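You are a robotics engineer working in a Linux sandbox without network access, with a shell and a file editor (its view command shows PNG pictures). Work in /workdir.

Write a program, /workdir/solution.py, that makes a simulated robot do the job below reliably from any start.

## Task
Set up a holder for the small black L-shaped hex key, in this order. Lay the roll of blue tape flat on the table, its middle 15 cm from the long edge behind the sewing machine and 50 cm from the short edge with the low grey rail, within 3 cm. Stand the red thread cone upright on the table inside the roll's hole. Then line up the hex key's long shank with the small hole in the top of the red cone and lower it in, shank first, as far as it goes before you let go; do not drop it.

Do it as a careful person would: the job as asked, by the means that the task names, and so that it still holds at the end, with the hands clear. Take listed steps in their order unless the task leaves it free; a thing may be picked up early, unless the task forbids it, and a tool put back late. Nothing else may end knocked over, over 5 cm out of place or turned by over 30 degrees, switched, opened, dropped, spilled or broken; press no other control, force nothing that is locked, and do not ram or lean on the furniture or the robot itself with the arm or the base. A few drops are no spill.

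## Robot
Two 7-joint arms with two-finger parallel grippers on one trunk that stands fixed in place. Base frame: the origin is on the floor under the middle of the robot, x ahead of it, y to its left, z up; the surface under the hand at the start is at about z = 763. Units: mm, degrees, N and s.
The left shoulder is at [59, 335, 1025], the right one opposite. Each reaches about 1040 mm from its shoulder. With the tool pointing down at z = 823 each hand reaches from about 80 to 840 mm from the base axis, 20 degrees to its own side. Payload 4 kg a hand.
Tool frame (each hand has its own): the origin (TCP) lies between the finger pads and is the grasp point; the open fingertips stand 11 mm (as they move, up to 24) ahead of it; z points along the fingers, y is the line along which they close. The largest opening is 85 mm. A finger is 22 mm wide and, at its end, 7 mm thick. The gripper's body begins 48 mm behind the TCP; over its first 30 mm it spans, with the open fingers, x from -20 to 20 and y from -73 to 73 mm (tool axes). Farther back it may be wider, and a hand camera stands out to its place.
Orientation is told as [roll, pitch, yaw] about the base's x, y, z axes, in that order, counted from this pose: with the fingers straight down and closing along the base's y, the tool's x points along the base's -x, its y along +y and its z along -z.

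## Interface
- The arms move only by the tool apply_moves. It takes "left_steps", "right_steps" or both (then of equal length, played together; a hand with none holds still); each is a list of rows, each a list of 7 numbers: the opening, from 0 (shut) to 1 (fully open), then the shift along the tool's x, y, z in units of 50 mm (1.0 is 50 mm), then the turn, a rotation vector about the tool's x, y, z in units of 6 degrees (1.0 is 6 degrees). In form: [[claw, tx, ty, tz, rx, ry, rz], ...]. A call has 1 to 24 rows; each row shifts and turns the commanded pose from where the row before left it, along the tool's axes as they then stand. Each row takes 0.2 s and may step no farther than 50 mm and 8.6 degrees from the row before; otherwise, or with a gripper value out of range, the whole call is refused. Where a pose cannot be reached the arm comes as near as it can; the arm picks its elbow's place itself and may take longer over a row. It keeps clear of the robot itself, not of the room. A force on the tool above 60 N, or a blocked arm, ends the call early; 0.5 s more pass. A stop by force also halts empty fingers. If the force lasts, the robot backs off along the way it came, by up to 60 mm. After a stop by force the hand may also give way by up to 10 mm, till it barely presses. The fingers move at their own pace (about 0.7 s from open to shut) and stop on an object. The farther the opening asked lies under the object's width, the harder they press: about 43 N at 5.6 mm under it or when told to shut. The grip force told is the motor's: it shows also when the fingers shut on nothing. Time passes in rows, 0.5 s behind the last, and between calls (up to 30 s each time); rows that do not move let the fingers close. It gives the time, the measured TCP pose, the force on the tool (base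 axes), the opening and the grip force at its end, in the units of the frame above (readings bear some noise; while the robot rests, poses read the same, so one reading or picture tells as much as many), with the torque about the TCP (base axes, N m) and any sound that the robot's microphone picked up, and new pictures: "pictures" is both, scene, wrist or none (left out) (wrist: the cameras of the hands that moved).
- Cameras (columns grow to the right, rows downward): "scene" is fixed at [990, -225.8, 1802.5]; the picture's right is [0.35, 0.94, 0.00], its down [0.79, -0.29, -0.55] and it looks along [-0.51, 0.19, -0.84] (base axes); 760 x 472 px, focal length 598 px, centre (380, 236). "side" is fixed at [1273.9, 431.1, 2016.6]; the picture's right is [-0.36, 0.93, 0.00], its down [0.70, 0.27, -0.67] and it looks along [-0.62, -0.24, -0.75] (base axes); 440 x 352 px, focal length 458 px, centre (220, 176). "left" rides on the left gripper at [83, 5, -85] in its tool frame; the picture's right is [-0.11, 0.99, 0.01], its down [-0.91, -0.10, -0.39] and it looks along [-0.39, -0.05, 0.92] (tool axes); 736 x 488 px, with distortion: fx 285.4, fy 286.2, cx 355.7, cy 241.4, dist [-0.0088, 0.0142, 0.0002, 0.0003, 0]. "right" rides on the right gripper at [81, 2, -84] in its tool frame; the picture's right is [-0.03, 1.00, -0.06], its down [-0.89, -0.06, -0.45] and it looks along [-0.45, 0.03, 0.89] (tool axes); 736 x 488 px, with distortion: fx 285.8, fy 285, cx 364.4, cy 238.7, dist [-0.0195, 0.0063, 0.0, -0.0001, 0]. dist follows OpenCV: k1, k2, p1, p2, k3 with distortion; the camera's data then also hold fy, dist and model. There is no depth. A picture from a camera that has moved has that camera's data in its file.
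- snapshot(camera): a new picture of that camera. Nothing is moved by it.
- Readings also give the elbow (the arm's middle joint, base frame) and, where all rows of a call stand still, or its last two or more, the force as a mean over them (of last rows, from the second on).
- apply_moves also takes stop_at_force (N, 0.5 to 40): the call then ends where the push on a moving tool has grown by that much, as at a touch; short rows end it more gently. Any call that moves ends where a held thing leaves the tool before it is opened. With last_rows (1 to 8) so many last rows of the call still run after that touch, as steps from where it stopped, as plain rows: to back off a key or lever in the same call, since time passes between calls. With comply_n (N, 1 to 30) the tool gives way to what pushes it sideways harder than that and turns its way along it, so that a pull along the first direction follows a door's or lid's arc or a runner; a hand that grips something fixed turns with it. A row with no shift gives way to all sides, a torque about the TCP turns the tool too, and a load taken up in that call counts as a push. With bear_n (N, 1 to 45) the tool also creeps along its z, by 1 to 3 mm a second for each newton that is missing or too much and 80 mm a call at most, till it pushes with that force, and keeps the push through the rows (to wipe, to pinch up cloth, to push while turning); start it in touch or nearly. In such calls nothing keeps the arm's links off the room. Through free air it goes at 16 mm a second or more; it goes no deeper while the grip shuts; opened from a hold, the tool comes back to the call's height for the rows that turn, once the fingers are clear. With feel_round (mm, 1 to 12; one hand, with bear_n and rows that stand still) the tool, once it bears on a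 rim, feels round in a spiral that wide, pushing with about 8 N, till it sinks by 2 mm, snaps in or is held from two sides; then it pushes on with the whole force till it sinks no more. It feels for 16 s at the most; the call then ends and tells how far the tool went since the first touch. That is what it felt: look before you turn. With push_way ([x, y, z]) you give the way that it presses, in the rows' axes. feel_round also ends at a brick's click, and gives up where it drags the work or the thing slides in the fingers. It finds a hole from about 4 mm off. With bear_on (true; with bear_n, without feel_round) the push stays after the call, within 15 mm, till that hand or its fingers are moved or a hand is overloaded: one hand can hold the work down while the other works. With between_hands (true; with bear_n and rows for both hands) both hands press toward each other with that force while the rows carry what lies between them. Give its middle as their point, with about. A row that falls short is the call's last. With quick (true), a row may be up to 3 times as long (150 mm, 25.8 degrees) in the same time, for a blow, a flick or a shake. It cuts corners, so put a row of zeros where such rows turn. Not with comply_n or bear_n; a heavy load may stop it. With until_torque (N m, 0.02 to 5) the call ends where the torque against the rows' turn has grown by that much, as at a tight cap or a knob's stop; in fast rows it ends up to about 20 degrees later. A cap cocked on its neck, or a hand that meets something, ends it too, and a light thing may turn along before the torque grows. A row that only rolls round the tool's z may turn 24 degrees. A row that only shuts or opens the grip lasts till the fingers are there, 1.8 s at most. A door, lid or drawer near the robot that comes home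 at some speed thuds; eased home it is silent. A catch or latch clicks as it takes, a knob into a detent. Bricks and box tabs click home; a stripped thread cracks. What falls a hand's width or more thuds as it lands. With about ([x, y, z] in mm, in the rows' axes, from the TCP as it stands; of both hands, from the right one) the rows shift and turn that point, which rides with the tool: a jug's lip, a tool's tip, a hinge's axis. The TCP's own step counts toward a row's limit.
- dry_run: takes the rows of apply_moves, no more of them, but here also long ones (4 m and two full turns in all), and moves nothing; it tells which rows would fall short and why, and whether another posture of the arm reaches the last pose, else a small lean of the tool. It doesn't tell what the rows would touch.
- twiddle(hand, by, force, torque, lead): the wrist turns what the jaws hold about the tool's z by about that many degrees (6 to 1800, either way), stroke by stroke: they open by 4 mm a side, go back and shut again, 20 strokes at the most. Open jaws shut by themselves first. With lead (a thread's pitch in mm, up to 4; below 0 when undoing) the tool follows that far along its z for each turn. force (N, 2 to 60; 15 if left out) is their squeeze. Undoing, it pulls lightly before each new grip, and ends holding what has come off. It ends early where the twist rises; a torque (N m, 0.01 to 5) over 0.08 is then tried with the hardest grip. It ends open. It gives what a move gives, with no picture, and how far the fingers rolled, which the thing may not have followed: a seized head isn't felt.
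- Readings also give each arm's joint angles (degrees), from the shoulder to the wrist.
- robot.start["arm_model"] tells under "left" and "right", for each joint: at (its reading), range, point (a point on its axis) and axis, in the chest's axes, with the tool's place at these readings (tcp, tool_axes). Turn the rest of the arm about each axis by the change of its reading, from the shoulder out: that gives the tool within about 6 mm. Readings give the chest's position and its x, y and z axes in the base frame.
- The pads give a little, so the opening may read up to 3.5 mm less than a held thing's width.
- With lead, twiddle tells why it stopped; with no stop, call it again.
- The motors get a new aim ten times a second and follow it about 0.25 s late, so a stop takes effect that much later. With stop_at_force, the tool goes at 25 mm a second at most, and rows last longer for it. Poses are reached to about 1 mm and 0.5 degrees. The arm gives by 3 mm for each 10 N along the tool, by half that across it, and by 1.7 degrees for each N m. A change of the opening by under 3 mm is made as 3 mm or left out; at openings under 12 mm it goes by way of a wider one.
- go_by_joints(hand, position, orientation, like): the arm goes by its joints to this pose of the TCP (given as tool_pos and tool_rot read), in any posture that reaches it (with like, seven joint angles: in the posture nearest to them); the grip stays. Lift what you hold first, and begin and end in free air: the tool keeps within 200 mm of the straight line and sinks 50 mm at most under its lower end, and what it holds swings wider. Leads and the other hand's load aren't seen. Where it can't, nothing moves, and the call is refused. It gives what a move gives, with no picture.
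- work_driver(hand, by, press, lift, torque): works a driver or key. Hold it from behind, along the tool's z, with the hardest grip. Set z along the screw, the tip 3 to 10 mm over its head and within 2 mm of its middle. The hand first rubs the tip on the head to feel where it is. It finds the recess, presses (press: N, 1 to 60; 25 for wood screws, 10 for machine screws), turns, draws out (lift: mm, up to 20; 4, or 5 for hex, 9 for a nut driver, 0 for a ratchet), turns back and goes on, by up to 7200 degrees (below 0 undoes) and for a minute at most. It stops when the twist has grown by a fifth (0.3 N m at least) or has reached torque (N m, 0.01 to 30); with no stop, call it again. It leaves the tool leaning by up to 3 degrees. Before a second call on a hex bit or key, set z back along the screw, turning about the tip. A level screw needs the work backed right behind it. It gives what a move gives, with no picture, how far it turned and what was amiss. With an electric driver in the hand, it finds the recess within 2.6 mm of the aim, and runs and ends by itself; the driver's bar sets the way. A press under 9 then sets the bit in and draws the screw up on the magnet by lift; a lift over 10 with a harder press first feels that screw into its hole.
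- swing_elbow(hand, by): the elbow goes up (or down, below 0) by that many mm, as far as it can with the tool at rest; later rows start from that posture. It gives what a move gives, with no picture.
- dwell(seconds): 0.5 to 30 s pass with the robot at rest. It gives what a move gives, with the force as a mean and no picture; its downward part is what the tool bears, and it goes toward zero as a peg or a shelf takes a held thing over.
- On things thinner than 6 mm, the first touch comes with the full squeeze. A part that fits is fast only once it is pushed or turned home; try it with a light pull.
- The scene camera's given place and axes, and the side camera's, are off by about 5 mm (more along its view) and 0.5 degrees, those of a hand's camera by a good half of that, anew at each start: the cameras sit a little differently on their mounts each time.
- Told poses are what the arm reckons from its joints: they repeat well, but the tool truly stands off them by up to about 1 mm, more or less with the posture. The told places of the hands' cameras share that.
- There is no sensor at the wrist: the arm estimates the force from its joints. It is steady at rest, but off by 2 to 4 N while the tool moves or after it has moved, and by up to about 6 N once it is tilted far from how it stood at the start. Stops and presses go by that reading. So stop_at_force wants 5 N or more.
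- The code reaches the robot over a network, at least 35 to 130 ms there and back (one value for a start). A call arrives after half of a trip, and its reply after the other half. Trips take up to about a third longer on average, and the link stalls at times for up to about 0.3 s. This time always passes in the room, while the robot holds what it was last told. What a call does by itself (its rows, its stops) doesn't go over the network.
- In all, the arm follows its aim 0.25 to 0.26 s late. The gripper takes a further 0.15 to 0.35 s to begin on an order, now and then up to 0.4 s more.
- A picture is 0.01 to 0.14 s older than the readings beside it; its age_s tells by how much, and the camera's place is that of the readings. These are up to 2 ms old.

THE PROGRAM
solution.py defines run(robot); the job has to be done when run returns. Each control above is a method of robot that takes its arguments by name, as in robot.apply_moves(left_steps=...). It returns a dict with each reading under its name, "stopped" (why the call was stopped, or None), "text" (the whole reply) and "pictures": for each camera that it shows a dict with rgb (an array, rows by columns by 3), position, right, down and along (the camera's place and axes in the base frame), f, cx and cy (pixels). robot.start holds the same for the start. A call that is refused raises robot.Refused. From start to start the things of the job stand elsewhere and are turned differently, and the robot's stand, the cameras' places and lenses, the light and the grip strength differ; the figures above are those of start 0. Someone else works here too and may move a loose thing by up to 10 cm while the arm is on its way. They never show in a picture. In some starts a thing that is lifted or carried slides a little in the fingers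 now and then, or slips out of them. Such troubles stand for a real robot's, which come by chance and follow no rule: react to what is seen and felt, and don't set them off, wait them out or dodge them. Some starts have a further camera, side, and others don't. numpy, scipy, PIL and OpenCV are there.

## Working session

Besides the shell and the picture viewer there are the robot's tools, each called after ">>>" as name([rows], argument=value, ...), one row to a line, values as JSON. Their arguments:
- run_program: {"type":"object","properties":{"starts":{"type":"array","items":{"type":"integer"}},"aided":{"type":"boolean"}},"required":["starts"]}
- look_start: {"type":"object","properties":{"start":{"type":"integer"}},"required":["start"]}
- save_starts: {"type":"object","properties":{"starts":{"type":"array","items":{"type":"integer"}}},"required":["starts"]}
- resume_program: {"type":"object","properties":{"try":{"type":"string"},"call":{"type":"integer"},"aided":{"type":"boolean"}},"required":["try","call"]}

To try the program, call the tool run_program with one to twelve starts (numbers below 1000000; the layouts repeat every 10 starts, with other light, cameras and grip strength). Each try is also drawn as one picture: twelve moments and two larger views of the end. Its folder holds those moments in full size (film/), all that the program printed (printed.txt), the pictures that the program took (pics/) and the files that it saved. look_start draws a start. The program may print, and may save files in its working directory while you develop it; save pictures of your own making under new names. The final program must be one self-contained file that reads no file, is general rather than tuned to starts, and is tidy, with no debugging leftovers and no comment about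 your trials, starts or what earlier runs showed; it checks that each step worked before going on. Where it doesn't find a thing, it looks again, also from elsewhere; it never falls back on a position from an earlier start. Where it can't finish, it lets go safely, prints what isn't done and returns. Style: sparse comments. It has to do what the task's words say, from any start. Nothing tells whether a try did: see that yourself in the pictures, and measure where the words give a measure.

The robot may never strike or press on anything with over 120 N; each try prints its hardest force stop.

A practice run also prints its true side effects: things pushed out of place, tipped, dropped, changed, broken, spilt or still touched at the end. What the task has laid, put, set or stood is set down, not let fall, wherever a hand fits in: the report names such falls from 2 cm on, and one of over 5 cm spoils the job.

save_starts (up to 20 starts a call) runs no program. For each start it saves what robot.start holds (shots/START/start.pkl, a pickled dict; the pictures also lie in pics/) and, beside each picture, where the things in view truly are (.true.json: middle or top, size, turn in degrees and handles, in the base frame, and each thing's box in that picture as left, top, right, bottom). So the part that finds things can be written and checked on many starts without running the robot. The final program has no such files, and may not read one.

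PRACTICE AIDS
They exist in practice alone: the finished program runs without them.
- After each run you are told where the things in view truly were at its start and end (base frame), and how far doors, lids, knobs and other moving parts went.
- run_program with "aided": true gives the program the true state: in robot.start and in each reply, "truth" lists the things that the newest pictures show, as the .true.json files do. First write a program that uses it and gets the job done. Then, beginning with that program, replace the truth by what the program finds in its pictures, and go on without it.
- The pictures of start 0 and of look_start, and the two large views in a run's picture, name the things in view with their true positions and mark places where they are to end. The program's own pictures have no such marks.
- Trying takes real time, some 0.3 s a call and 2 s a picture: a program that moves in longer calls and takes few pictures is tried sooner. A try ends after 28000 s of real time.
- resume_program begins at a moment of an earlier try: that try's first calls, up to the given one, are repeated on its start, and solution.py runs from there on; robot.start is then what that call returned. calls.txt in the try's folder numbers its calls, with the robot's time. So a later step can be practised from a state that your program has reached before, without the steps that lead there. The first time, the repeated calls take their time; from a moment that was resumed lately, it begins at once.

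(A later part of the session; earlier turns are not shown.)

```bash
cd /workdir; python3 -c "
import json,pickle
for s in range(20):
    d=pickle.load(open(f'shots/{s}/start.pkl','rb'))
    print(s,d['left_tool_pos'],d['left_tool_rot'],d['right_tool_pos'],d['right_tool_rot'],list(d['pictures']), d['pictures']['scene']['position'])
    seen={}
    for c in ['scene','left','right','side']:
        try: t=json.load(open(f'shots/{s}/pics/000_{c}.true.json'))
        except: continue
        for o in (t if isinstance(t,list) else t.get('things',t)):
            seen[o['name']]={k:v for k,v in o.items() if k not in('box','name')}
    for k,v in seen.items(): print('    ',k,v)
"
```

```text
0 [412.6, 203.1, 1145.4] [0.0, -0.1, 0.0] [360.3, -107.4, 1182.6] [0.0, 0.0, 0.0] ['scene', 'right', 'left', 'side'] [ 990.  -225.8 1802.5]
     masking tape {'centre': [488.0, 192.0, 775.0], 'size': [114.0, 114.0, 25.0], 'yaw': 116.0, 'tilt': 0, 'foot_top_z': [763.0, 788.0]}
     table's back leaf {'top': [391.0, 80.0, 763.0], 'size': [1180.0, 270.0], 'yaw': 95.0}
     red thread cone {'centre': [327.0, 84.0, 822.0], 'size': [68.0, 68.0, 118.0], 'yaw': 39.0, 'tilt': 0, 'foot_top_z': [763.0, 881.0]}
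     hex key {'centre': [551.0, -67.0, 764.0], 'size': [95.0, 36.0, 3.0], 'yaw': -113.0, 'tilt': 0, 'foot_top_z': [763.0, 766.0], 'handles': [[540.0, -52.0, 764.0]]}
     blue thread cone {'centre': [400.0, 334.0, 822.0], 'size': [68.0, 68.0, 118.0], 'yaw': 102.0, 'tilt': 0, 'foot_top_z': [763.0, 881.0]}
1 [337.1, 165.9, 1182.8] [-0.1, -0.1, -0.1] [355.6, -121.7, 1161.2] [0.0, 0.0, 0.0] ['scene', 'right', 'left', 'side'] [1010.7 -771.5 1549.2]
     masking tape {'centre': [706.0, -33.0, 765.0], 'size': [117.0, 117.0, 26.0], 'yaw': -5.0, 'tilt': 0, 'foot_top_z': [752.0, 778.0]}
     table's back leaf {'top': [739.0, 37.0, 752.0], 'size': [1180.0, 270.0], 'yaw': 45.0}
     red thread cone {'centre': [803.0, 217.0, 811.0], 'size': [68.0, 68.0, 118.0], 'yaw': 128.0, 'tilt': 0, 'foot_top_z': [752.0, 870.0]}
     hex key {'centre': [413.0, -147.0, 753.0], 'size': [95.0, 36.0, 3.0], 'yaw': 124.0, 'tilt': 0, 'foot_top_z': [752.0, 755.0], 'handles': [[432.0, -146.0, 753.0]]}
2 [347.1, 301.7, 1176.8] [0.0, 0.0, -0.1] [376.4, 2.9, 1089.3] [0.1, 0.0, -0.1] ['scene', 'right', 'left', 'side'] [1017.8 -289.6 1693.3]
     masking tape {'centre': [476.0, 206.0, 768.0], 'size': [106.0, 106.0, 24.0], 'yaw': 108.0, 'tilt': 0, 'foot_top_z': [757.0, 780.0]}
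     table's back leaf {'top': [362.0, 120.0, 757.0], 'size': [1180.0, 270.0], 'yaw': 89.0}
     red thread cone {'centre': [331.0, 270.0, 816.0], 'size': [68.0, 68.0, 118.0], 'yaw': 120.0, 'tilt': 0, 'foot_top_z': [757.0, 875.0]}
     hex key {'centre': [332.0, -113.0, 758.0], 'size': [95.0, 36.0, 3.0], 'yaw': -104.0, 'tilt': 0, 'foot_top_z': [757.0, 760.0], 'handles': [[318.0, -100.0, 758.0]]}
     blue thread cone {'centre': [386.0, 380.0, 816.0], 'size': [68.0, 68.0, 118.0], 'yaw': 117.0, 'tilt': 0, 'foot_top_z': [757.0, 875.0]}
     brown patch {'centre': [646.0, -157.0, 858.0], 'corners': [[591.0, -88.0, 858.0], [589.0, -224.0, 858.0], [702.0, -226.0, 858.0], [703.0, -90.0, 858.0]], 'top_z': 858.0, 'own_corners': [[702.0, -226.0, 858.0], [709.0, -96.0, 858.0], [591.0, -88.0, 858.0], [589.0, -224.0, 858.0]], 'lies_open': 1.0}
     tied bundle of patches {'centre': [643.0, -154.0, 774.0], 'size': [177.0, 146.0, 35.0], 'yaw': 92.0, 'tilt': 0, 'foot_top_z': [757.0, 791.0]}
3 [471.0, 270.8, 1091.2] [0.0, -0.1, 0.0] [359.4, -111.0, 1165.2] [0.0, 0.0, -0.1] ['scene', 'right', 'left', 'side'] [1070.2 -269.8 1841.8]
     masking tape {'centre': [733.0, 197.0, 770.0], 'size': [109.0, 109.0, 24.0], 'yaw': 108.0, 'tilt': 0, 'foot_top_z': [758.0, 783.0]}
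     table's back leaf {'top': [621.0, 147.0, 758.0], 'size': [1180.0, 270.0], 'yaw': 92.0}
     red thread cone {'centre': [532.0, 157.0, 817.0], 'size': [68.0, 68.0, 118.0], 'yaw': 130.0, 'tilt': 0, 'foot_top_z': [758.0, 877.0]}
     hex key {'centre': [581.0, -180.0, 760.0], 'size': [95.0, 36.0, 3.0], 'yaw': -29.0, 'tilt': 0, 'foot_top_z': [758.0, 761.0], 'handles': [[565.0, -190.0, 760.0]]}
     blue thread cone {'centre': [653.0, 409.0, 817.0], 'size': [68.0, 68.0, 118.0], 'yaw': 129.0, 'tilt': 0, 'foot_top_z': [758.0, 877.0]}
4 [371.0, 271.4, 1179.2] [0.0, 0.0, 0.0] [447.7, -104.5, 1099.0] [0.0, -0.1, 0.0] ['scene', 'right', 'left', 'side'] [1121.2 -418.8 1531.9]
     masking tape {'centre': [293.0, -53.0, 770.0], 'size': [105.0, 105.0, 23.0], 'yaw': -156.0, 'tilt': 0, 'foot_top_z': [758.0, 782.0]}
     table's back leaf {'top': [357.0, 28.0, 758.0], 'size': [1180.0, 270.0], 'yaw': 87.0}
     red thread cone {'centre': [294.0, 283.0, 817.0], 'size': [68.0, 68.0, 118.0], 'yaw': -136.0, 'tilt': 0, 'foot_top_z': [758.0, 877.0]}
     hex key {'centre': [468.0, -277.0, 760.0], 'size': [95.0, 36.0, 3.0], 'yaw': 127.0, 'tilt': 0, 'foot_top_z': [758.0, 761.0], 'handles': [[486.0, -275.0, 760.0]]}
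     brown patch {'centre': [631.0, -259.0, 861.0], 'corners': [[578.0, -189.0, 861.0], [572.0, -324.0, 861.0], [684.0, -330.0, 861.0], [691.0, -194.0, 861.0]], 'top_z': 861.0, 'own_corners': [[684.0, -330.0, 861.0], [696.0, -201.0, 861.0], [578.0, -189.0, 861.0], [572.0, -324.0, 861.0]], 'lies_open': 1.0}
     tied bundle of patches {'centre': [628.0, -256.0, 777.0], 'size': [153.0, 149.0, 37.0], 'yaw': 90.0, 'tilt': 0, 'foot_top_z': [758.0, 795.0]}
     blue thread cone {'centre': [407.0, 281.0, 817.0], 'size': [68.0, 68.0, 118.0], 'yaw': 90.0, 'tilt': 0, 'foot_top_z': [758.0, 877.0]}
     foot pressure knob {'centre': [815.0, -36.0, 1030.0], 'handles': [[815.0, -36.0, 1026.0]], 'moves': 'turns', 'axis': [0.0, 0.0, -1.0], 'pivot': [815.0, -36.0, 1008.0], 'now': 0.0, 'shut_open': [-180.0, 180.0]}
     foot lifter lever {'centre': [758.0, -23.0, 873.0], 'handles': [[733.0, -21.0, 875.0]], 'moves': 'turns', 'axis': [0.05, 1.0, 0.0], 'pivot': [785.0, -24.0, 870.0], 'now': 80.0, 'shut_open': [0.0, 80.0]}
     brown thread cone {'centre': [588.0, 448.0, 844.0], 'size': [68.0, 68.0, 118.0], 'yaw': 87.0, 'tilt': 0, 'foot_top_z': [785.0, 904.0]}
5 [332.3, 177.3, 1182.3] [0.0, 0.0, 0.0] [447.0, -107.9, 1070.4] [-0.1, 0.0, -0.1] ['scene', 'right', 'left', 'side'] [1267.7 -945.  2186.8]
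     masking tape {'centre': [418.0, 43.0, 773.0], 'size': [110.0, 110.0, 25.0], 'yaw': 156.0, 'tilt': 0, 'foot_top_z': [761.0, 785.0]}
     table's back leaf {'top': [435.0, 123.0, 761.0], 'size': [1180.0, 270.0], 'yaw': 89.0}
     red thread cone {'centre': [565.0, 276.0, 820.0], 'size': [68.0, 68.0, 118.0], 'yaw': -168.0, 'tilt': 0, 'foot_top_z': [761.0, 879.0]}
     hex key {'centre': [350.0, -317.0, 762.0], 'size': [95.0, 36.0, 3.0], 'yaw': 175.0, 'tilt': 0, 'foot_top_z': [761.0, 764.0], 'handles': [[360.0, -302.0, 762.0]]}
     brown patch {'centre': [718.0, -155.0, 862.0], 'corners': [[663.0, -86.0, 862.0], [661.0, -222.0, 862.0], [774.0, -224.0, 862.0], [776.0, -89.0, 862.0]], 'top_z': 862.0, 'own_corners': [[774.0, -224.0, 862.0], [781.0, -95.0, 862.0], [663.0, -86.0, 862.0], [661.0, -222.0, 862.0]], 'lies_open': 1.0}
     tied bundle of patches {'centre': [715.0, -152.0, 778.0], 'size': [154.0, 132.0, 34.0], 'yaw': 91.0, 'tilt': 0, 'foot_top_z': [761.0, 795.0]}
     blue thread cone {'centre': [476.0, 382.0, 820.0], 'size': [68.0, 68.0, 118.0], 'yaw': 107.0, 'tilt': 0, 'foot_top_z': [761.0, 879.0]}
6 [421.8, 185.6, 1159.8] [0.0, 0.0, 0.1] [443.2, -122.3, 1109.3] [-0.1, -0.1, 0.0] ['scene', 'right', 'left', 'side'] [1194.2  346.5 1533.3]
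     masking tape {'centre': [338.0, 21.0, 766.0], 'size': [105.0, 105.0, 23.0], 'yaw': -111.0, 'tilt': 0, 'foot_top_z': [754.0, 778.0]}
     table's back leaf {'top': [360.0, 65.0, 755.0], 'size': [1180.0, 270.0], 'yaw': 88.0}
     red thread cone {'centre': [452.0, 156.0, 814.0], 'size': [68.0, 68.0, 118.0], 'yaw': -100.0, 'tilt': 0, 'foot_top_z': [755.0, 873.0]}
     hex key {'centre': [461.0, -204.0, 756.0], 'size': [95.0, 36.0, 3.0], 'yaw': -125.0, 'tilt': 0, 'foot_top_z': [754.0, 757.0], 'handles': [[453.0, -187.0, 756.0]]}
     brown patch {'centre': [639.0, -218.0, 855.0], 'corners': [[585.0, -148.0, 855.0], [581.0, -284.0, 855.0], [693.0, -288.0, 855.0], [697.0, -152.0, 855.0]], 'top_z': 855.0, 'own_corners': [[693.0, -288.0, 855.0], [702.0, -158.0, 855.0], [585.0, -148.0, 855.0], [581.0, -284.0, 855.0]], 'lies_open': 1.0}
     tied bundle of patches {'centre': [635.0, -214.0, 772.0], 'size': [167.0, 144.0, 34.0], 'yaw': 91.0, 'tilt': 0, 'foot_top_z': [754.0, 789.0]}
     blue thread cone {'centre': [394.0, 324.0, 814.0], 'size': [68.0, 68.0, 118.0], 'yaw': 128.0, 'tilt': 0, 'foot_top_z': [755.0, 873.0]}
     foot pressure knob {'centre': [819.0, 9.0, 1026.0], 'handles': [[819.0, 9.0, 1022.0]], 'moves': 'turns', 'axis': [0.0, 0.0, -1.0], 'pivot': [819.0, 9.0, 1004.0], 'now': 0.0, 'shut_open': [-180.0, 180.0]}
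     foot lifter lever {'centre': [761.0, 20.0, 870.0], 'handles': [[737.0, 22.0, 872.0]], 'moves': 'turns', 'axis': [0.03, 1.0, 0.0], 'pivot': [789.0, 20.0, 866.0], 'now': 80.0, 'shut_open': [0.0, 80.0]}
     gold bobbin {'centre': [838.0, 207.0, 1019.0], 'size': [24.0, 24.0, 11.0], 'yaw': 88.0, 'tilt': 0, 'foot_top_z': [1013.0, 1024.0]}
     winder latch {'centre': [837.0, 231.0, 1016.0], 'handles': [[851.0, 231.0, 1018.0]], 'moves': 'turns', 'axis': [0.0, 0.0, -1.0], 'pivot': [827.0, 231.0, 1004.0], 'now': 0.0, 'shut_open': [0.0, 22.0]}
7 [357.5, 288.7, 1194.0] [-0.1, 0.0, -0.1] [374.8, -35.4, 1124.8] [0.0, 0.0, 0.0] ['scene', 'right', 'left', 'side'] [1220.3 -195.4 1514.6]
     masking tape {'centre': [450.0, 67.0, 773.0], 'size': [121.0, 121.0, 27.0], 'yaw': 60.0, 'tilt': 0, 'foot_top_z': [760.0, 787.0]}
     table's back leaf {'top': [402.0, 143.0, 760.0], 'size': [1180.0, 270.0], 'yaw': 91.0}
     red thread cone {'centre': [305.0, 195.0, 819.0], 'size': [68.0, 68.0, 118.0], 'yaw': 170.0, 'tilt': 0, 'foot_top_z': [760.0, 878.0]}
     hex key {'centre': [403.0, -180.0, 761.0], 'size': [95.0, 36.0, 3.0], 'yaw': -157.0, 'tilt': 0, 'foot_top_z': [760.0, 763.0], 'handles': [[405.0, -162.0, 761.0]]}
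     blue thread cone {'centre': [436.0, 414.0, 819.0], 'size': [68.0, 68.0, 118.0], 'yaw': 33.0, 'tilt': 0, 'foot_top_z': [760.0, 878.0]}
     brown patch {'centre': [696.0, -124.0, 861.0], 'corners': [[638.0, -58.0, 861.0], [641.0, -193.0, 861.0], [754.0, -191.0, 861.0], [750.0, -56.0, 861.0]], 'top_z': 861.0, 'own_corners': [[754.0, -191.0, 861.0], [756.0, -62.0, 861.0], [638.0, -58.0, 861.0], [641.0, -193.0, 861.0]], 'lies_open': 1.0}
     tied bundle of patches {'centre': [691.0, -125.0, 845.0], 'size': [161.0, 149.0, 29.0], 'yaw': 93.0, 'tilt': 0, 'foot_top_z': [830.0, 859.0]}
8 [459.7, 290.6, 1112.2] [0.0, -0.1, 0.0] [432.0, -159.6, 1115.5] [-0.1, 0.0, -0.2] ['scene', 'right', 'left', 'side'] [1504.   170.3 1758.8]
     masking tape {'centre': [370.0, 212.0, 764.0], 'size': [111.0, 111.0, 25.0], 'yaw': 72.0, 'tilt': 0, 'foot_top_z': [752.0, 777.0]}
     table's back leaf {'top': [388.0, 94.0, 752.0], 'size': [1180.0, 270.0], 'yaw': 88.0}
     red thread cone {'centre': [390.0, 89.0, 811.0], 'size': [68.0, 68.0, 118.0], 'yaw': -96.0, 'tilt': 0, 'foot_top_z': [752.0, 870.0]}
     hex key {'centre': [350.0, -187.0, 753.0], 'size': [95.0, 36.0, 3.0], 'yaw': -61.0, 'tilt': 0, 'foot_top_z': [752.0, 755.0], 'handles': [[331.0, -186.0, 753.0]]}
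     blue thread cone {'centre': [426.0, 343.0, 811.0], 'size': [68.0, 68.0, 118.0], 'yaw': 78.0, 'tilt': 0, 'foot_top_z': [752.0, 870.0]}
     brown patch {'centre': [660.0, -193.0, 858.0], 'corners': [[607.0, -122.0, 858.0], [606.0, -263.0, 858.0], [713.0, -263.0, 858.0], [719.0, -128.0, 858.0]], 'top_z': 858.0, 'own_corners': [[713.0, -263.0, 858.0], [724.0, -134.0, 858.0], [607.0, -122.0, 858.0], [601.0, -258.0, 858.0]], 'lies_open': 1.0}
     tied bundle of patches {'centre': [660.0, -189.0, 771.0], 'size': [168.0, 133.0, 37.0], 'yaw': 90.0, 'tilt': 0, 'foot_top_z': [752.0, 789.0]}
     brown thread cone {'centre': [619.0, 514.0, 838.0], 'size': [68.0, 68.0, 118.0], 'yaw': 88.0, 'tilt': 0, 'foot_top_z': [779.0, 897.0]}
     winder latch {'centre': [868.0, 253.0, 1014.0], 'handles': [[881.0, 252.0, 1016.0]], 'moves': 'turns', 'axis': [0.0, 0.0, -1.0], 'pivot': [858.0, 253.0, 1002.0], 'now': 0.0, 'shut_open': [0.0, 22.0]}
     gold bobbin {'centre': [868.0, 229.0, 1016.0], 'size': [24.0, 24.0, 11.0], 'yaw': 88.0, 'tilt': 0, 'foot_top_z': [1011.0, 1022.0]}
9 [457.5, 293.4, 1094.2] [0.0, 0.0, 0.0] [368.2, -79.2, 1182.0] [0.1, -0.1, 0.1] ['scene', 'right', 'left', 'side'] [1214.3 -742.1 1787.3]
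     masking tape {'centre': [500.0, 0.0, 767.0], 'size': [112.0, 112.0, 25.0], 'yaw': 141.0, 'tilt': 0, 'foot_top_z': [754.0, 779.0]}
     table's back leaf {'top': [401.0, 81.0, 754.0], 'size': [1180.0, 270.0], 'yaw': 93.0}
     red thread cone {'centre': [402.0, 222.0, 814.0], 'size': [68.0, 68.0, 118.0], 'yaw': -17.0, 'tilt': 0, 'foot_top_z': [754.0, 873.0]}
     hex key {'centre': [367.0, -359.0, 756.0], 'size': [95.0, 36.0, 3.0], 'yaw': 156.0, 'tilt': 0, 'foot_top_z': [754.0, 757.0], 'handles': [[383.0, -348.0, 756.0]]}
     blue thread cone {'centre': [408.0, 348.0, 814.0], 'size': [68.0, 68.0, 118.0], 'yaw': 138.0, 'tilt': 0, 'foot_top_z': [754.0, 873.0]}
     brown thread cone {'centre': [616.0, 615.0, 841.0], 'size': [68.0, 68.0, 118.0], 'yaw': 93.0, 'tilt': 0, 'foot_top_z': [781.0, 900.0]}
     winder latch {'centre': [862.0, 289.0, 1016.0], 'handles': [[875.0, 290.0, 1018.0]], 'moves': 'turns', 'axis': [0.0, 0.0, -1.0], 'pivot': [851.0, 288.0, 1004.0], 'now': 0.0, 'shut_open': [0.0, 22.0]}
     gold bobbin {'centre': [865.0, 265.0, 1019.0], 'size': [24.0, 24.0, 11.0], 'yaw': 93.0, 'tilt': 0, 'foot_top_z': [1013.0, 1024.0]}
10 [319.3, 198.4, 1193.1] [0.0, 0.0, -0.1] [444.4, -117.9, 1122.8] [0.0, -0.1, 0.0] ['scene', 'right', 'left', 'side'] [ 889.5  478.4 1839.5]
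     masking tape {'centre': [488.0, 192.0, 775.0], 'size': [114.0, 114.0, 25.0], 'yaw': 116.0, 'tilt': 0, 'foot_top_z': [763.0, 788.0]}
     table's back leaf {'top': [391.0, 80.0, 763.0], 'size': [1180.0, 270.0], 'yaw': 95.0}
     red thread cone {'centre': [327.0, 84.0, 822.0], 'size': [68.0, 68.0, 118.0], 'yaw': 39.0, 'tilt': 0, 'foot_top_z': [763.0, 881.0]}
     hex key {'centre': [551.0, -67.0, 764.0], 'size': [95.0, 36.0, 3.0], 'yaw': -113.0, 'tilt': 0, 'foot_top_z': [763.0, 766.0], 'handles': [[540.0, -52.0, 764.0]]}
     brown patch {'centre': [700.0, -169.0, 864.0], 'corners': [[639.0, -106.0, 864.0], [650.0, -241.0, 864.0], [762.0, -232.0, 864.0], [751.0, -97.0, 864.0]], 'top_z': 864.0, 'own_corners': [[762.0, -232.0, 864.0], [757.0, -103.0, 864.0], [639.0, -106.0, 864.0], [650.0, -241.0, 864.0]], 'lies_open': 1.0}
     tied bundle of patches {'centre': [696.0, -166.0, 781.0], 'size': [173.0, 141.0, 37.0], 'yaw': 97.0, 'tilt': 0, 'foot_top_z': [763.0, 800.0]}
     blue thread cone {'centre': [400.0, 334.0, 822.0], 'size': [68.0, 68.0, 118.0], 'yaw': 102.0, 'tilt': 0, 'foot_top_z': [763.0, 881.0]}
11 [417.6, 193.1, 1106.4] [0.0, 0.0, 0.1] [425.0, -175.8, 1141.6] [0.0, 0.0, 0.0] ['scene', 'right', 'left', 'side'] [1335.5 -794.2 1875.9]
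     masking tape {'centre': [706.0, -33.0, 765.0], 'size': [117.0, 117.0, 26.0], 'yaw': -5.0, 'tilt': 0, 'foot_top_z': [752.0, 778.0]}
     table's back leaf {'top': [739.0, 37.0, 752.0], 'size': [1180.0, 270.0], 'yaw': 45.0}
     red thread cone {'centre': [803.0, 217.0, 811.0], 'size': [68.0, 68.0, 118.0], 'yaw': 128.0, 'tilt': 0, 'foot_top_z': [752.0, 870.0]}
     hex key {'centre': [413.0, -147.0, 753.0], 'size': [95.0, 36.0, 3.0], 'yaw': 124.0, 'tilt': 0, 'foot_top_z': [752.0, 755.0], 'handles': [[432.0, -146.0, 753.0]]}
12 [437.4, 449.7, 1092.3] [0.0, 0.0, 0.0] [373.5, -40.6, 1065.0] [0.1, 0.2, -0.1] ['scene', 'right', 'left', 'side'] [1168.3 -492.  1898.2]
     masking tape {'centre': [476.0, 206.0, 768.0], 'size': [106.0, 106.0, 24.0], 'yaw': 108.0, 'tilt': 0, 'foot_top_z': [757.0, 780.0]}
     table's back leaf {'top': [362.0, 120.0, 757.0], 'size': [1180.0, 270.0], 'yaw': 89.0}
     red thread cone {'centre': [331.0, 270.0, 816.0], 'size': [68.0, 68.0, 118.0], 'yaw': 120.0, 'tilt': 0, 'foot_top_z': [757.0, 875.0]}
     hex key {'centre': [332.0, -113.0, 758.0], 'size': [95.0, 36.0, 3.0], 'yaw': -104.0, 'tilt': 0, 'foot_top_z': [757.0, 760.0], 'handles': [[318.0, -100.0, 758.0]]}
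     blue thread cone {'centre': [386.0, 380.0, 816.0], 'size': [68.0, 68.0, 118.0], 'yaw': 117.0, 'tilt': 0, 'foot_top_z': [757.0, 875.0]}
     brown thread cone {'centre': [614.0, 638.0, 843.0], 'size': [68.0, 68.0, 118.0], 'yaw': 89.0, 'tilt': 0, 'foot_top_z': [784.0, 902.0]}
     brown patch {'centre': [646.0, -157.0, 858.0], 'corners': [[591.0, -88.0, 858.0], [589.0, -224.0, 858.0], [702.0, -226.0, 858.0], [703.0, -90.0, 858.0]], 'top_z': 858.0, 'own_corners': [[702.0, -226.0, 858.0], [709.0, -96.0, 858.0], [591.0, -88.0, 858.0], [589.0, -224.0, 858.0]], 'lies_open': 1.0}
     tied bundle of patches {'centre': [643.0, -154.0, 774.0], 'size': [177.0, 146.0, 35.0], 'yaw': 92.0, 'tilt': 0, 'foot_top_z': [757.0, 791.0]}
     winder latch {'centre': [836.0, 295.0, 1019.0], 'handles': [[850.0, 295.0, 1020.0]], 'moves': 'turns', 'axis': [0.0, 0.0, -1.0], 'pivot': [826.0, 295.0, 1006.0], 'now': 0.0, 'shut_open': [0.0, 22.0]}
     handwheel {'centre': [848.0, 502.0, 953.0], 'handles': [[848.0, 503.0, 953.0]], 'moves': 'turns', 'axis': [0.01, 1.0, 0.0], 'pivot': [848.0, 475.0, 953.0], 'now': -0.0, 'shut_open': [0.0, 360.0]}
     gold bobbin {'centre': [838.0, 271.0, 1021.0], 'size': [24.0, 24.0, 11.0], 'yaw': 89.0, 'tilt': 0, 'foot_top_z': [1016.0, 1027.0]}
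13 [412.1, 203.6, 1131.2] [0.0, 0.0, -0.1] [449.7, -94.4, 1121.2] [0.1, -0.1, 0.0] ['scene', 'right', 'left', 'side'] [1368.1 -171.3 1601.9]
     masking tape {'centre': [733.0, 197.0, 770.0], 'size': [109.0, 109.0, 24.0], 'yaw': 108.0, 'tilt': 0, 'foot_top_z': [758.0, 783.0]}
     table's back leaf {'top': [621.0, 147.0, 758.0], 'size': [1180.0, 270.0], 'yaw': 92.0}
     red thread cone {'centre': [532.0, 157.0, 817.0], 'size': [68.0, 68.0, 118.0], 'yaw': 130.0, 'tilt': 0, 'foot_top_z': [758.0, 877.0]}
     hex key {'centre': [581.0, -180.0, 760.0], 'size': [95.0, 36.0, 3.0], 'yaw': -29.0, 'tilt': 0, 'foot_top_z': [758.0, 761.0], 'handles': [[565.0, -190.0, 760.0]]}
14 [398.4, 230.3, 1118.6] [0.0, -0.2, 0.1] [360.2, -108.6, 1189.0] [0.0, 0.0, 0.0] ['scene', 'right', 'left', 'side'] [ 628.1 -619.1 1802. ]
     masking tape {'centre': [293.0, -53.0, 770.0], 'size': [105.0, 105.0, 23.0], 'yaw': -156.0, 'tilt': 0, 'foot_top_z': [758.0, 782.0]}
     table's back leaf {'top': [357.0, 28.0, 758.0], 'size': [1180.0, 270.0], 'yaw': 87.0}
     red thread cone {'centre': [294.0, 283.0, 817.0], 'size': [68.0, 68.0, 118.0], 'yaw': -136.0, 'tilt': 0, 'foot_top_z': [758.0, 877.0]}
     hex key {'centre': [468.0, -277.0, 760.0], 'size': [95.0, 36.0, 3.0], 'yaw': 127.0, 'tilt': 0, 'foot_top_z': [758.0, 761.0], 'handles': [[486.0, -275.0, 760.0]]}
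     blue thread cone {'centre': [407.0, 281.0, 817.0], 'size': [68.0, 68.0, 118.0], 'yaw': 90.0, 'tilt': 0, 'foot_top_z': [758.0, 877.0]}
     brown thread cone {'centre': [588.0, 448.0, 844.0], 'size': [68.0, 68.0, 118.0], 'yaw': 87.0, 'tilt': 0, 'foot_top_z': [785.0, 904.0]}
     brown patch {'centre': [629.0, -258.0, 863.0], 'corners': [[572.0, -190.0, 863.0], [578.0, -331.0, 863.0], [690.0, -321.0, 863.0], [679.0, -186.0, 863.0]], 'top_z': 863.0, 'own_corners': [[690.0, -321.0, 863.0], [679.0, -186.0, 863.0], [567.0, -195.0, 863.0], [578.0, -331.0, 863.0]], 'lies_open': 1.0}
15 [369.1, 272.8, 1139.0] [0.0, 0.0, -0.1] [358.5, -113.1, 1159.3] [0.0, 0.0, -0.1] ['scene', 'right', 'left', 'side'] [ 845.9 -602.2 1632.1]
     masking tape {'centre': [418.0, 43.0, 773.0], 'size': [110.0, 110.0, 25.0], 'yaw': 156.0, 'tilt': 0, 'foot_top_z': [761.0, 785.0]}
     table's back leaf {'top': [435.0, 123.0, 761.0], 'size': [1180.0, 270.0], 'yaw': 89.0}
     red thread cone {'centre': [565.0, 276.0, 820.0], 'size': [68.0, 68.0, 118.0], 'yaw': -168.0, 'tilt': 0, 'foot_top_z': [761.0, 879.0]}
     hex key {'centre': [350.0, -317.0, 762.0], 'size': [95.0, 36.0, 3.0], 'yaw': 175.0, 'tilt': 0, 'foot_top_z': [761.0, 764.0], 'handles': [[360.0, -302.0, 762.0]]}
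     blue thread cone {'centre': [476.0, 382.0, 820.0], 'size': [68.0, 68.0, 118.0], 'yaw': 107.0, 'tilt': 0, 'foot_top_z': [761.0, 879.0]}
16 [419.6, 189.2, 1089.7] [0.0, -0.1, 0.2] [431.4, -159.1, 1130.9] [0.0, 0.0, 0.0] ['scene', 'right', 'left', 'side'] [ 706.5 -704.9 1606.5]
     masking tape {'centre': [338.0, 21.0, 766.0], 'size': [105.0, 105.0, 23.0], 'yaw': -111.0, 'tilt': 0, 'foot_top_z': [754.0, 778.0]}
     table's back leaf {'top': [360.0, 65.0, 755.0], 'size': [1180.0, 270.0], 'yaw': 88.0}
     red thread cone {'centre': [452.0, 156.0, 814.0], 'size': [68.0, 68.0, 118.0], 'yaw': -100.0, 'tilt': 0, 'foot_top_z': [755.0, 873.0]}
     hex key {'centre': [461.0, -204.0, 756.0], 'size': [95.0, 36.0, 3.0], 'yaw': -125.0, 'tilt': 0, 'foot_top_z': [754.0, 757.0], 'handles': [[453.0, -187.0, 756.0]]}
     blue thread cone {'centre': [394.0, 324.0, 814.0], 'size': [68.0, 68.0, 118.0], 'yaw': 128.0, 'tilt': 0, 'foot_top_z': [755.0, 873.0]}
     brown patch {'centre': [639.0, -218.0, 855.0], 'corners': [[585.0, -148.0, 855.0], [581.0, -283.0, 855.0], [693.0, -288.0, 855.0], [697.0, -152.0, 855.0]], 'top_z': 855.0, 'own_corners': [[693.0, -288.0, 855.0], [702.0, -158.0, 855.0], [585.0, -148.0, 855.0], [581.0, -283.0, 855.0]], 'lies_open': 1.0}
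     tied bundle of patches {'centre': [636.0, -214.0, 772.0], 'size': [167.0, 144.0, 34.0], 'yaw': 91.0, 'tilt': 0, 'foot_top_z': [754.0, 789.0]}
     gold bobbin {'centre': [838.0, 207.0, 1019.0], 'size': [24.0, 24.0, 11.0], 'yaw': 88.0, 'tilt': 0, 'foot_top_z': [1013.0, 1024.0]}
     winder latch {'centre': [837.0, 231.0, 1016.0], 'handles': [[851.0, 231.0, 1018.0]], 'moves': 'turns', 'axis': [0.0, 0.0, -1.0], 'pivot': [827.0, 231.0, 1004.0], 'now': 0.0, 'shut_open': [0.0, 22.0]}
     brown thread cone {'centre': [584.0, 489.0, 841.0], 'size': [68.0, 68.0, 118.0], 'yaw': 88.0, 'tilt': 0, 'foot_top_z': [781.0, 900.0]}
     foot pressure knob {'centre': [819.0, 9.0, 1026.0], 'handles': [[819.0, 9.0, 1022.0]], 'moves': 'turns', 'axis': [0.0, 0.0, -1.0], 'pivot': [819.0, 9.0, 1004.0], 'now': 0.0, 'shut_open': [-180.0, 180.0]}
     foot lifter lever {'centre': [761.0, 21.0, 870.0], 'handles': [[737.0, 22.0, 872.0]], 'moves': 'turns', 'axis': [0.03, 1.0, 0.0], 'pivot': [789.0, 20.0, 866.0], 'now': 80.0, 'shut_open': [0.0, 80.0]}
17 [396.8, 232.4, 1131.1] [0.0, 0.0, -0.1] [440.8, -130.8, 1122.6] [0.0, 0.0, 0.0] ['scene', 'right', 'left', 'side'] [ 555.6 1039.5 1541.6]
     masking tape {'centre': [450.0, 67.0, 773.0], 'size': [121.0, 121.0, 27.0], 'yaw': 60.0, 'tilt': 0, 'foot_top_z': [760.0, 787.0]}
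     table's back leaf {'top': [402.0, 143.0, 760.0], 'size': [1180.0, 270.0], 'yaw': 91.0}
     red thread cone {'centre': [305.0, 195.0, 819.0], 'size': [68.0, 68.0, 118.0], 'yaw': 170.0, 'tilt': 0, 'foot_top_z': [760.0, 878.0]}
     hex key {'centre': [403.0, -180.0, 761.0], 'size': [95.0, 36.0, 3.0], 'yaw': -157.0, 'tilt': 0, 'foot_top_z': [760.0, 763.0], 'handles': [[405.0, -162.0, 761.0]]}
     brown patch {'centre': [696.0, -124.0, 861.0], 'corners': [[638.0, -58.0, 861.0], [641.0, -193.0, 861.0], [754.0, -191.0, 861.0], [750.0, -56.0, 861.0]], 'top_z': 861.0, 'own_corners': [[754.0, -191.0, 861.0], [756.0, -62.0, 861.0], [638.0, -58.0, 861.0], [641.0, -193.0, 861.0]], 'lies_open': 1.0}
     blue thread cone {'centre': [436.0, 414.0, 819.0], 'size': [68.0, 68.0, 118.0], 'yaw': 33.0, 'tilt': 0, 'foot_top_z': [760.0, 878.0]}
     tied bundle of patches {'centre': [692.0, -121.0, 779.0], 'size': [153.0, 137.0, 38.0], 'yaw': 94.0, 'tilt': 0, 'foot_top_z': [760.0, 798.0]}
18 [421.9, 182.1, 1152.8] [0.0, 0.0, -0.1] [448.5, -100.5, 1094.3] [0.0, 0.0, 0.0] ['scene', 'right', 'left', 'side'] [1046.9 -451.  1564.2]
     masking tape {'centre': [370.0, 212.0, 764.0], 'size': [111.0, 111.0, 25.0], 'yaw': 72.0, 'tilt': 0, 'foot_top_z': [752.0, 777.0]}
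     table's back leaf {'top': [388.0, 94.0, 752.0], 'size': [1180.0, 270.0], 'yaw': 88.0}
     red thread cone {'centre': [390.0, 89.0, 811.0], 'size': [68.0, 68.0, 118.0], 'yaw': -96.0, 'tilt': 0, 'foot_top_z': [752.0, 870.0]}
     hex key {'centre': [350.0, -187.0, 753.0], 'size': [95.0, 36.0, 3.0], 'yaw': -61.0, 'tilt': 0, 'foot_top_z': [752.0, 755.0], 'handles': [[331.0, -186.0, 753.0]]}
     brown patch {'centre': [660.0, -193.0, 858.0], 'corners': [[607.0, -122.0, 858.0], [606.0, -263.0, 858.0], [713.0, -263.0, 858.0], [719.0, -128.0, 858.0]], 'top_z': 858.0, 'own_corners': [[713.0, -263.0, 858.0], [724.0, -134.0, 858.0], [607.0, -122.0, 858.0], [601.0, -258.0, 858.0]], 'lies_open': 1.0}
     tied bundle of patches {'centre': [660.0, -189.0, 771.0], 'size': [168.0, 133.0, 37.0], 'yaw': 90.0, 'tilt': 0, 'foot_top_z': [752.0, 789.0]}
     blue thread cone {'centre': [426.0, 343.0, 811.0], 'size': [68.0, 68.0, 118.0], 'yaw': 78.0, 'tilt': 0, 'foot_top_z': [752.0, 870.0]}
     foot pressure knob {'centre': [846.0, 31.0, 1023.0], 'handles': [[846.0, 31.0, 1020.0]], 'moves': 'turns', 'axis': [0.0, 0.0, -1.0], 'pivot': [846.0, 31.0, 1002.0], 'now': 0.0, 'shut_open': [-180.0, 180.0]}
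     foot lifter lever {'centre': [789.0, 44.0, 867.0], 'handles': [[765.0, 45.0, 869.0]], 'moves': 'turns', 'axis': [0.04, 1.0, 0.0], 'pivot': [816.0, 43.0, 864.0], 'now': 80.0, 'shut_open': [0.0, 80.0]}
19 [338.6, 164.7, 1193.1] [0.0, -0.1, 0.1] [435.9, -145.3, 1145.1] [-0.1, -0.1, 0.1] ['scene', 'right', 'left', 'side'] [1467.   333.6 1851.6]
     masking tape {'centre': [500.0, 0.0, 767.0], 'size': [112.0, 112.0, 25.0], 'yaw': 141.0, 'tilt': 0, 'foot_top_z': [754.0, 779.0]}
     table's back leaf {'top': [401.0, 81.0, 754.0], 'size': [1180.0, 270.0], 'yaw': 93.0}
     red thread cone {'centre': [402.0, 222.0, 814.0], 'size': [68.0, 68.0, 118.0], 'yaw': -17.0, 'tilt': 0, 'foot_top_z': [754.0, 873.0]}
     hex key {'centre': [367.0, -359.0, 756.0], 'size': [95.0, 36.0, 3.0], 'yaw': 156.0, 'tilt': 0, 'foot_top_z': [754.0, 757.0], 'handles': [[383.0, -348.0, 756.0]]}
     brown patch {'centre': [705.0, -176.0, 853.0], 'corners': [[644.0, -111.0, 853.0], [652.0, -246.0, 853.0], [765.0, -240.0, 853.0], [757.0, -105.0, 853.0]], 'top_z': 853.0, 'own_corners': [[765.0, -240.0, 853.0], [762.0, -111.0, 853.0], [644.0, -111.0, 853.0], [652.0, -246.0, 853.0]], 'lies_open': 1.0}
     tied bundle of patches {'centre': [702.0, -174.0, 806.0], 'size': [163.0, 134.0, 31.0], 'yaw': 96.0, 'tilt': 0, 'foot_top_z': [791.0, 822.0]}
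     blue thread cone {'centre': [408.0, 348.0, 814.0], 'size': [68.0, 68.0, 118.0], 'yaw': 138.0, 'tilt': 0, 'foot_top_z': [754.0, 873.0]}
```

```bash
cd /workdir; mkdir -p dev; cat > dev/mont.py <<'E'
import sys,cv2,numpy as np
def mont(files,out,cols=2,scale=1.0):
    ims=[cv2.imread(f) if isinstance(f,str) else f for f in files]
    h=max(i.shape[0] for i in ims);w=max(i.shape[1] for i in ims)
    rows=(len(ims)+cols-1)//cols
    M=np.zeros((rows*h,cols*w,3),np.uint8)
    for k,i in enumerate(ims):
        M[(k//cols)*h:(k//cols)*h+i.shape[0],(k%cols)*w:(k%cols)*w+i.shape[1]]=i
    if scale!=1: M=cv2.resize(M,None,fx=scale,fy=scale,interpolation=cv2.INTER_AREA if scale<1 else cv2.INTER_CUBIC)
    cv2.imwrite(out,M)
if __name__=='__main__':
    mont(sys.argv[4:],sys.argv[1],int(sys.argv[2]),float(sys.argv[3]))
E
python3 dev/mont.py dev/m1.png 3 0.85 shots/{1,2,3}/pics/000_{scene,right,left}.png
python3 dev/mont.py dev/m2.png 3 0.85 shots/{4,5,6}/pics/000_{scene,right,left}.png
python3 dev/mont.py dev/m3.png 3 0.85 shots/{7,8,9}/pics/000_{scene,right,left}.png
```

```text
(no output)
```

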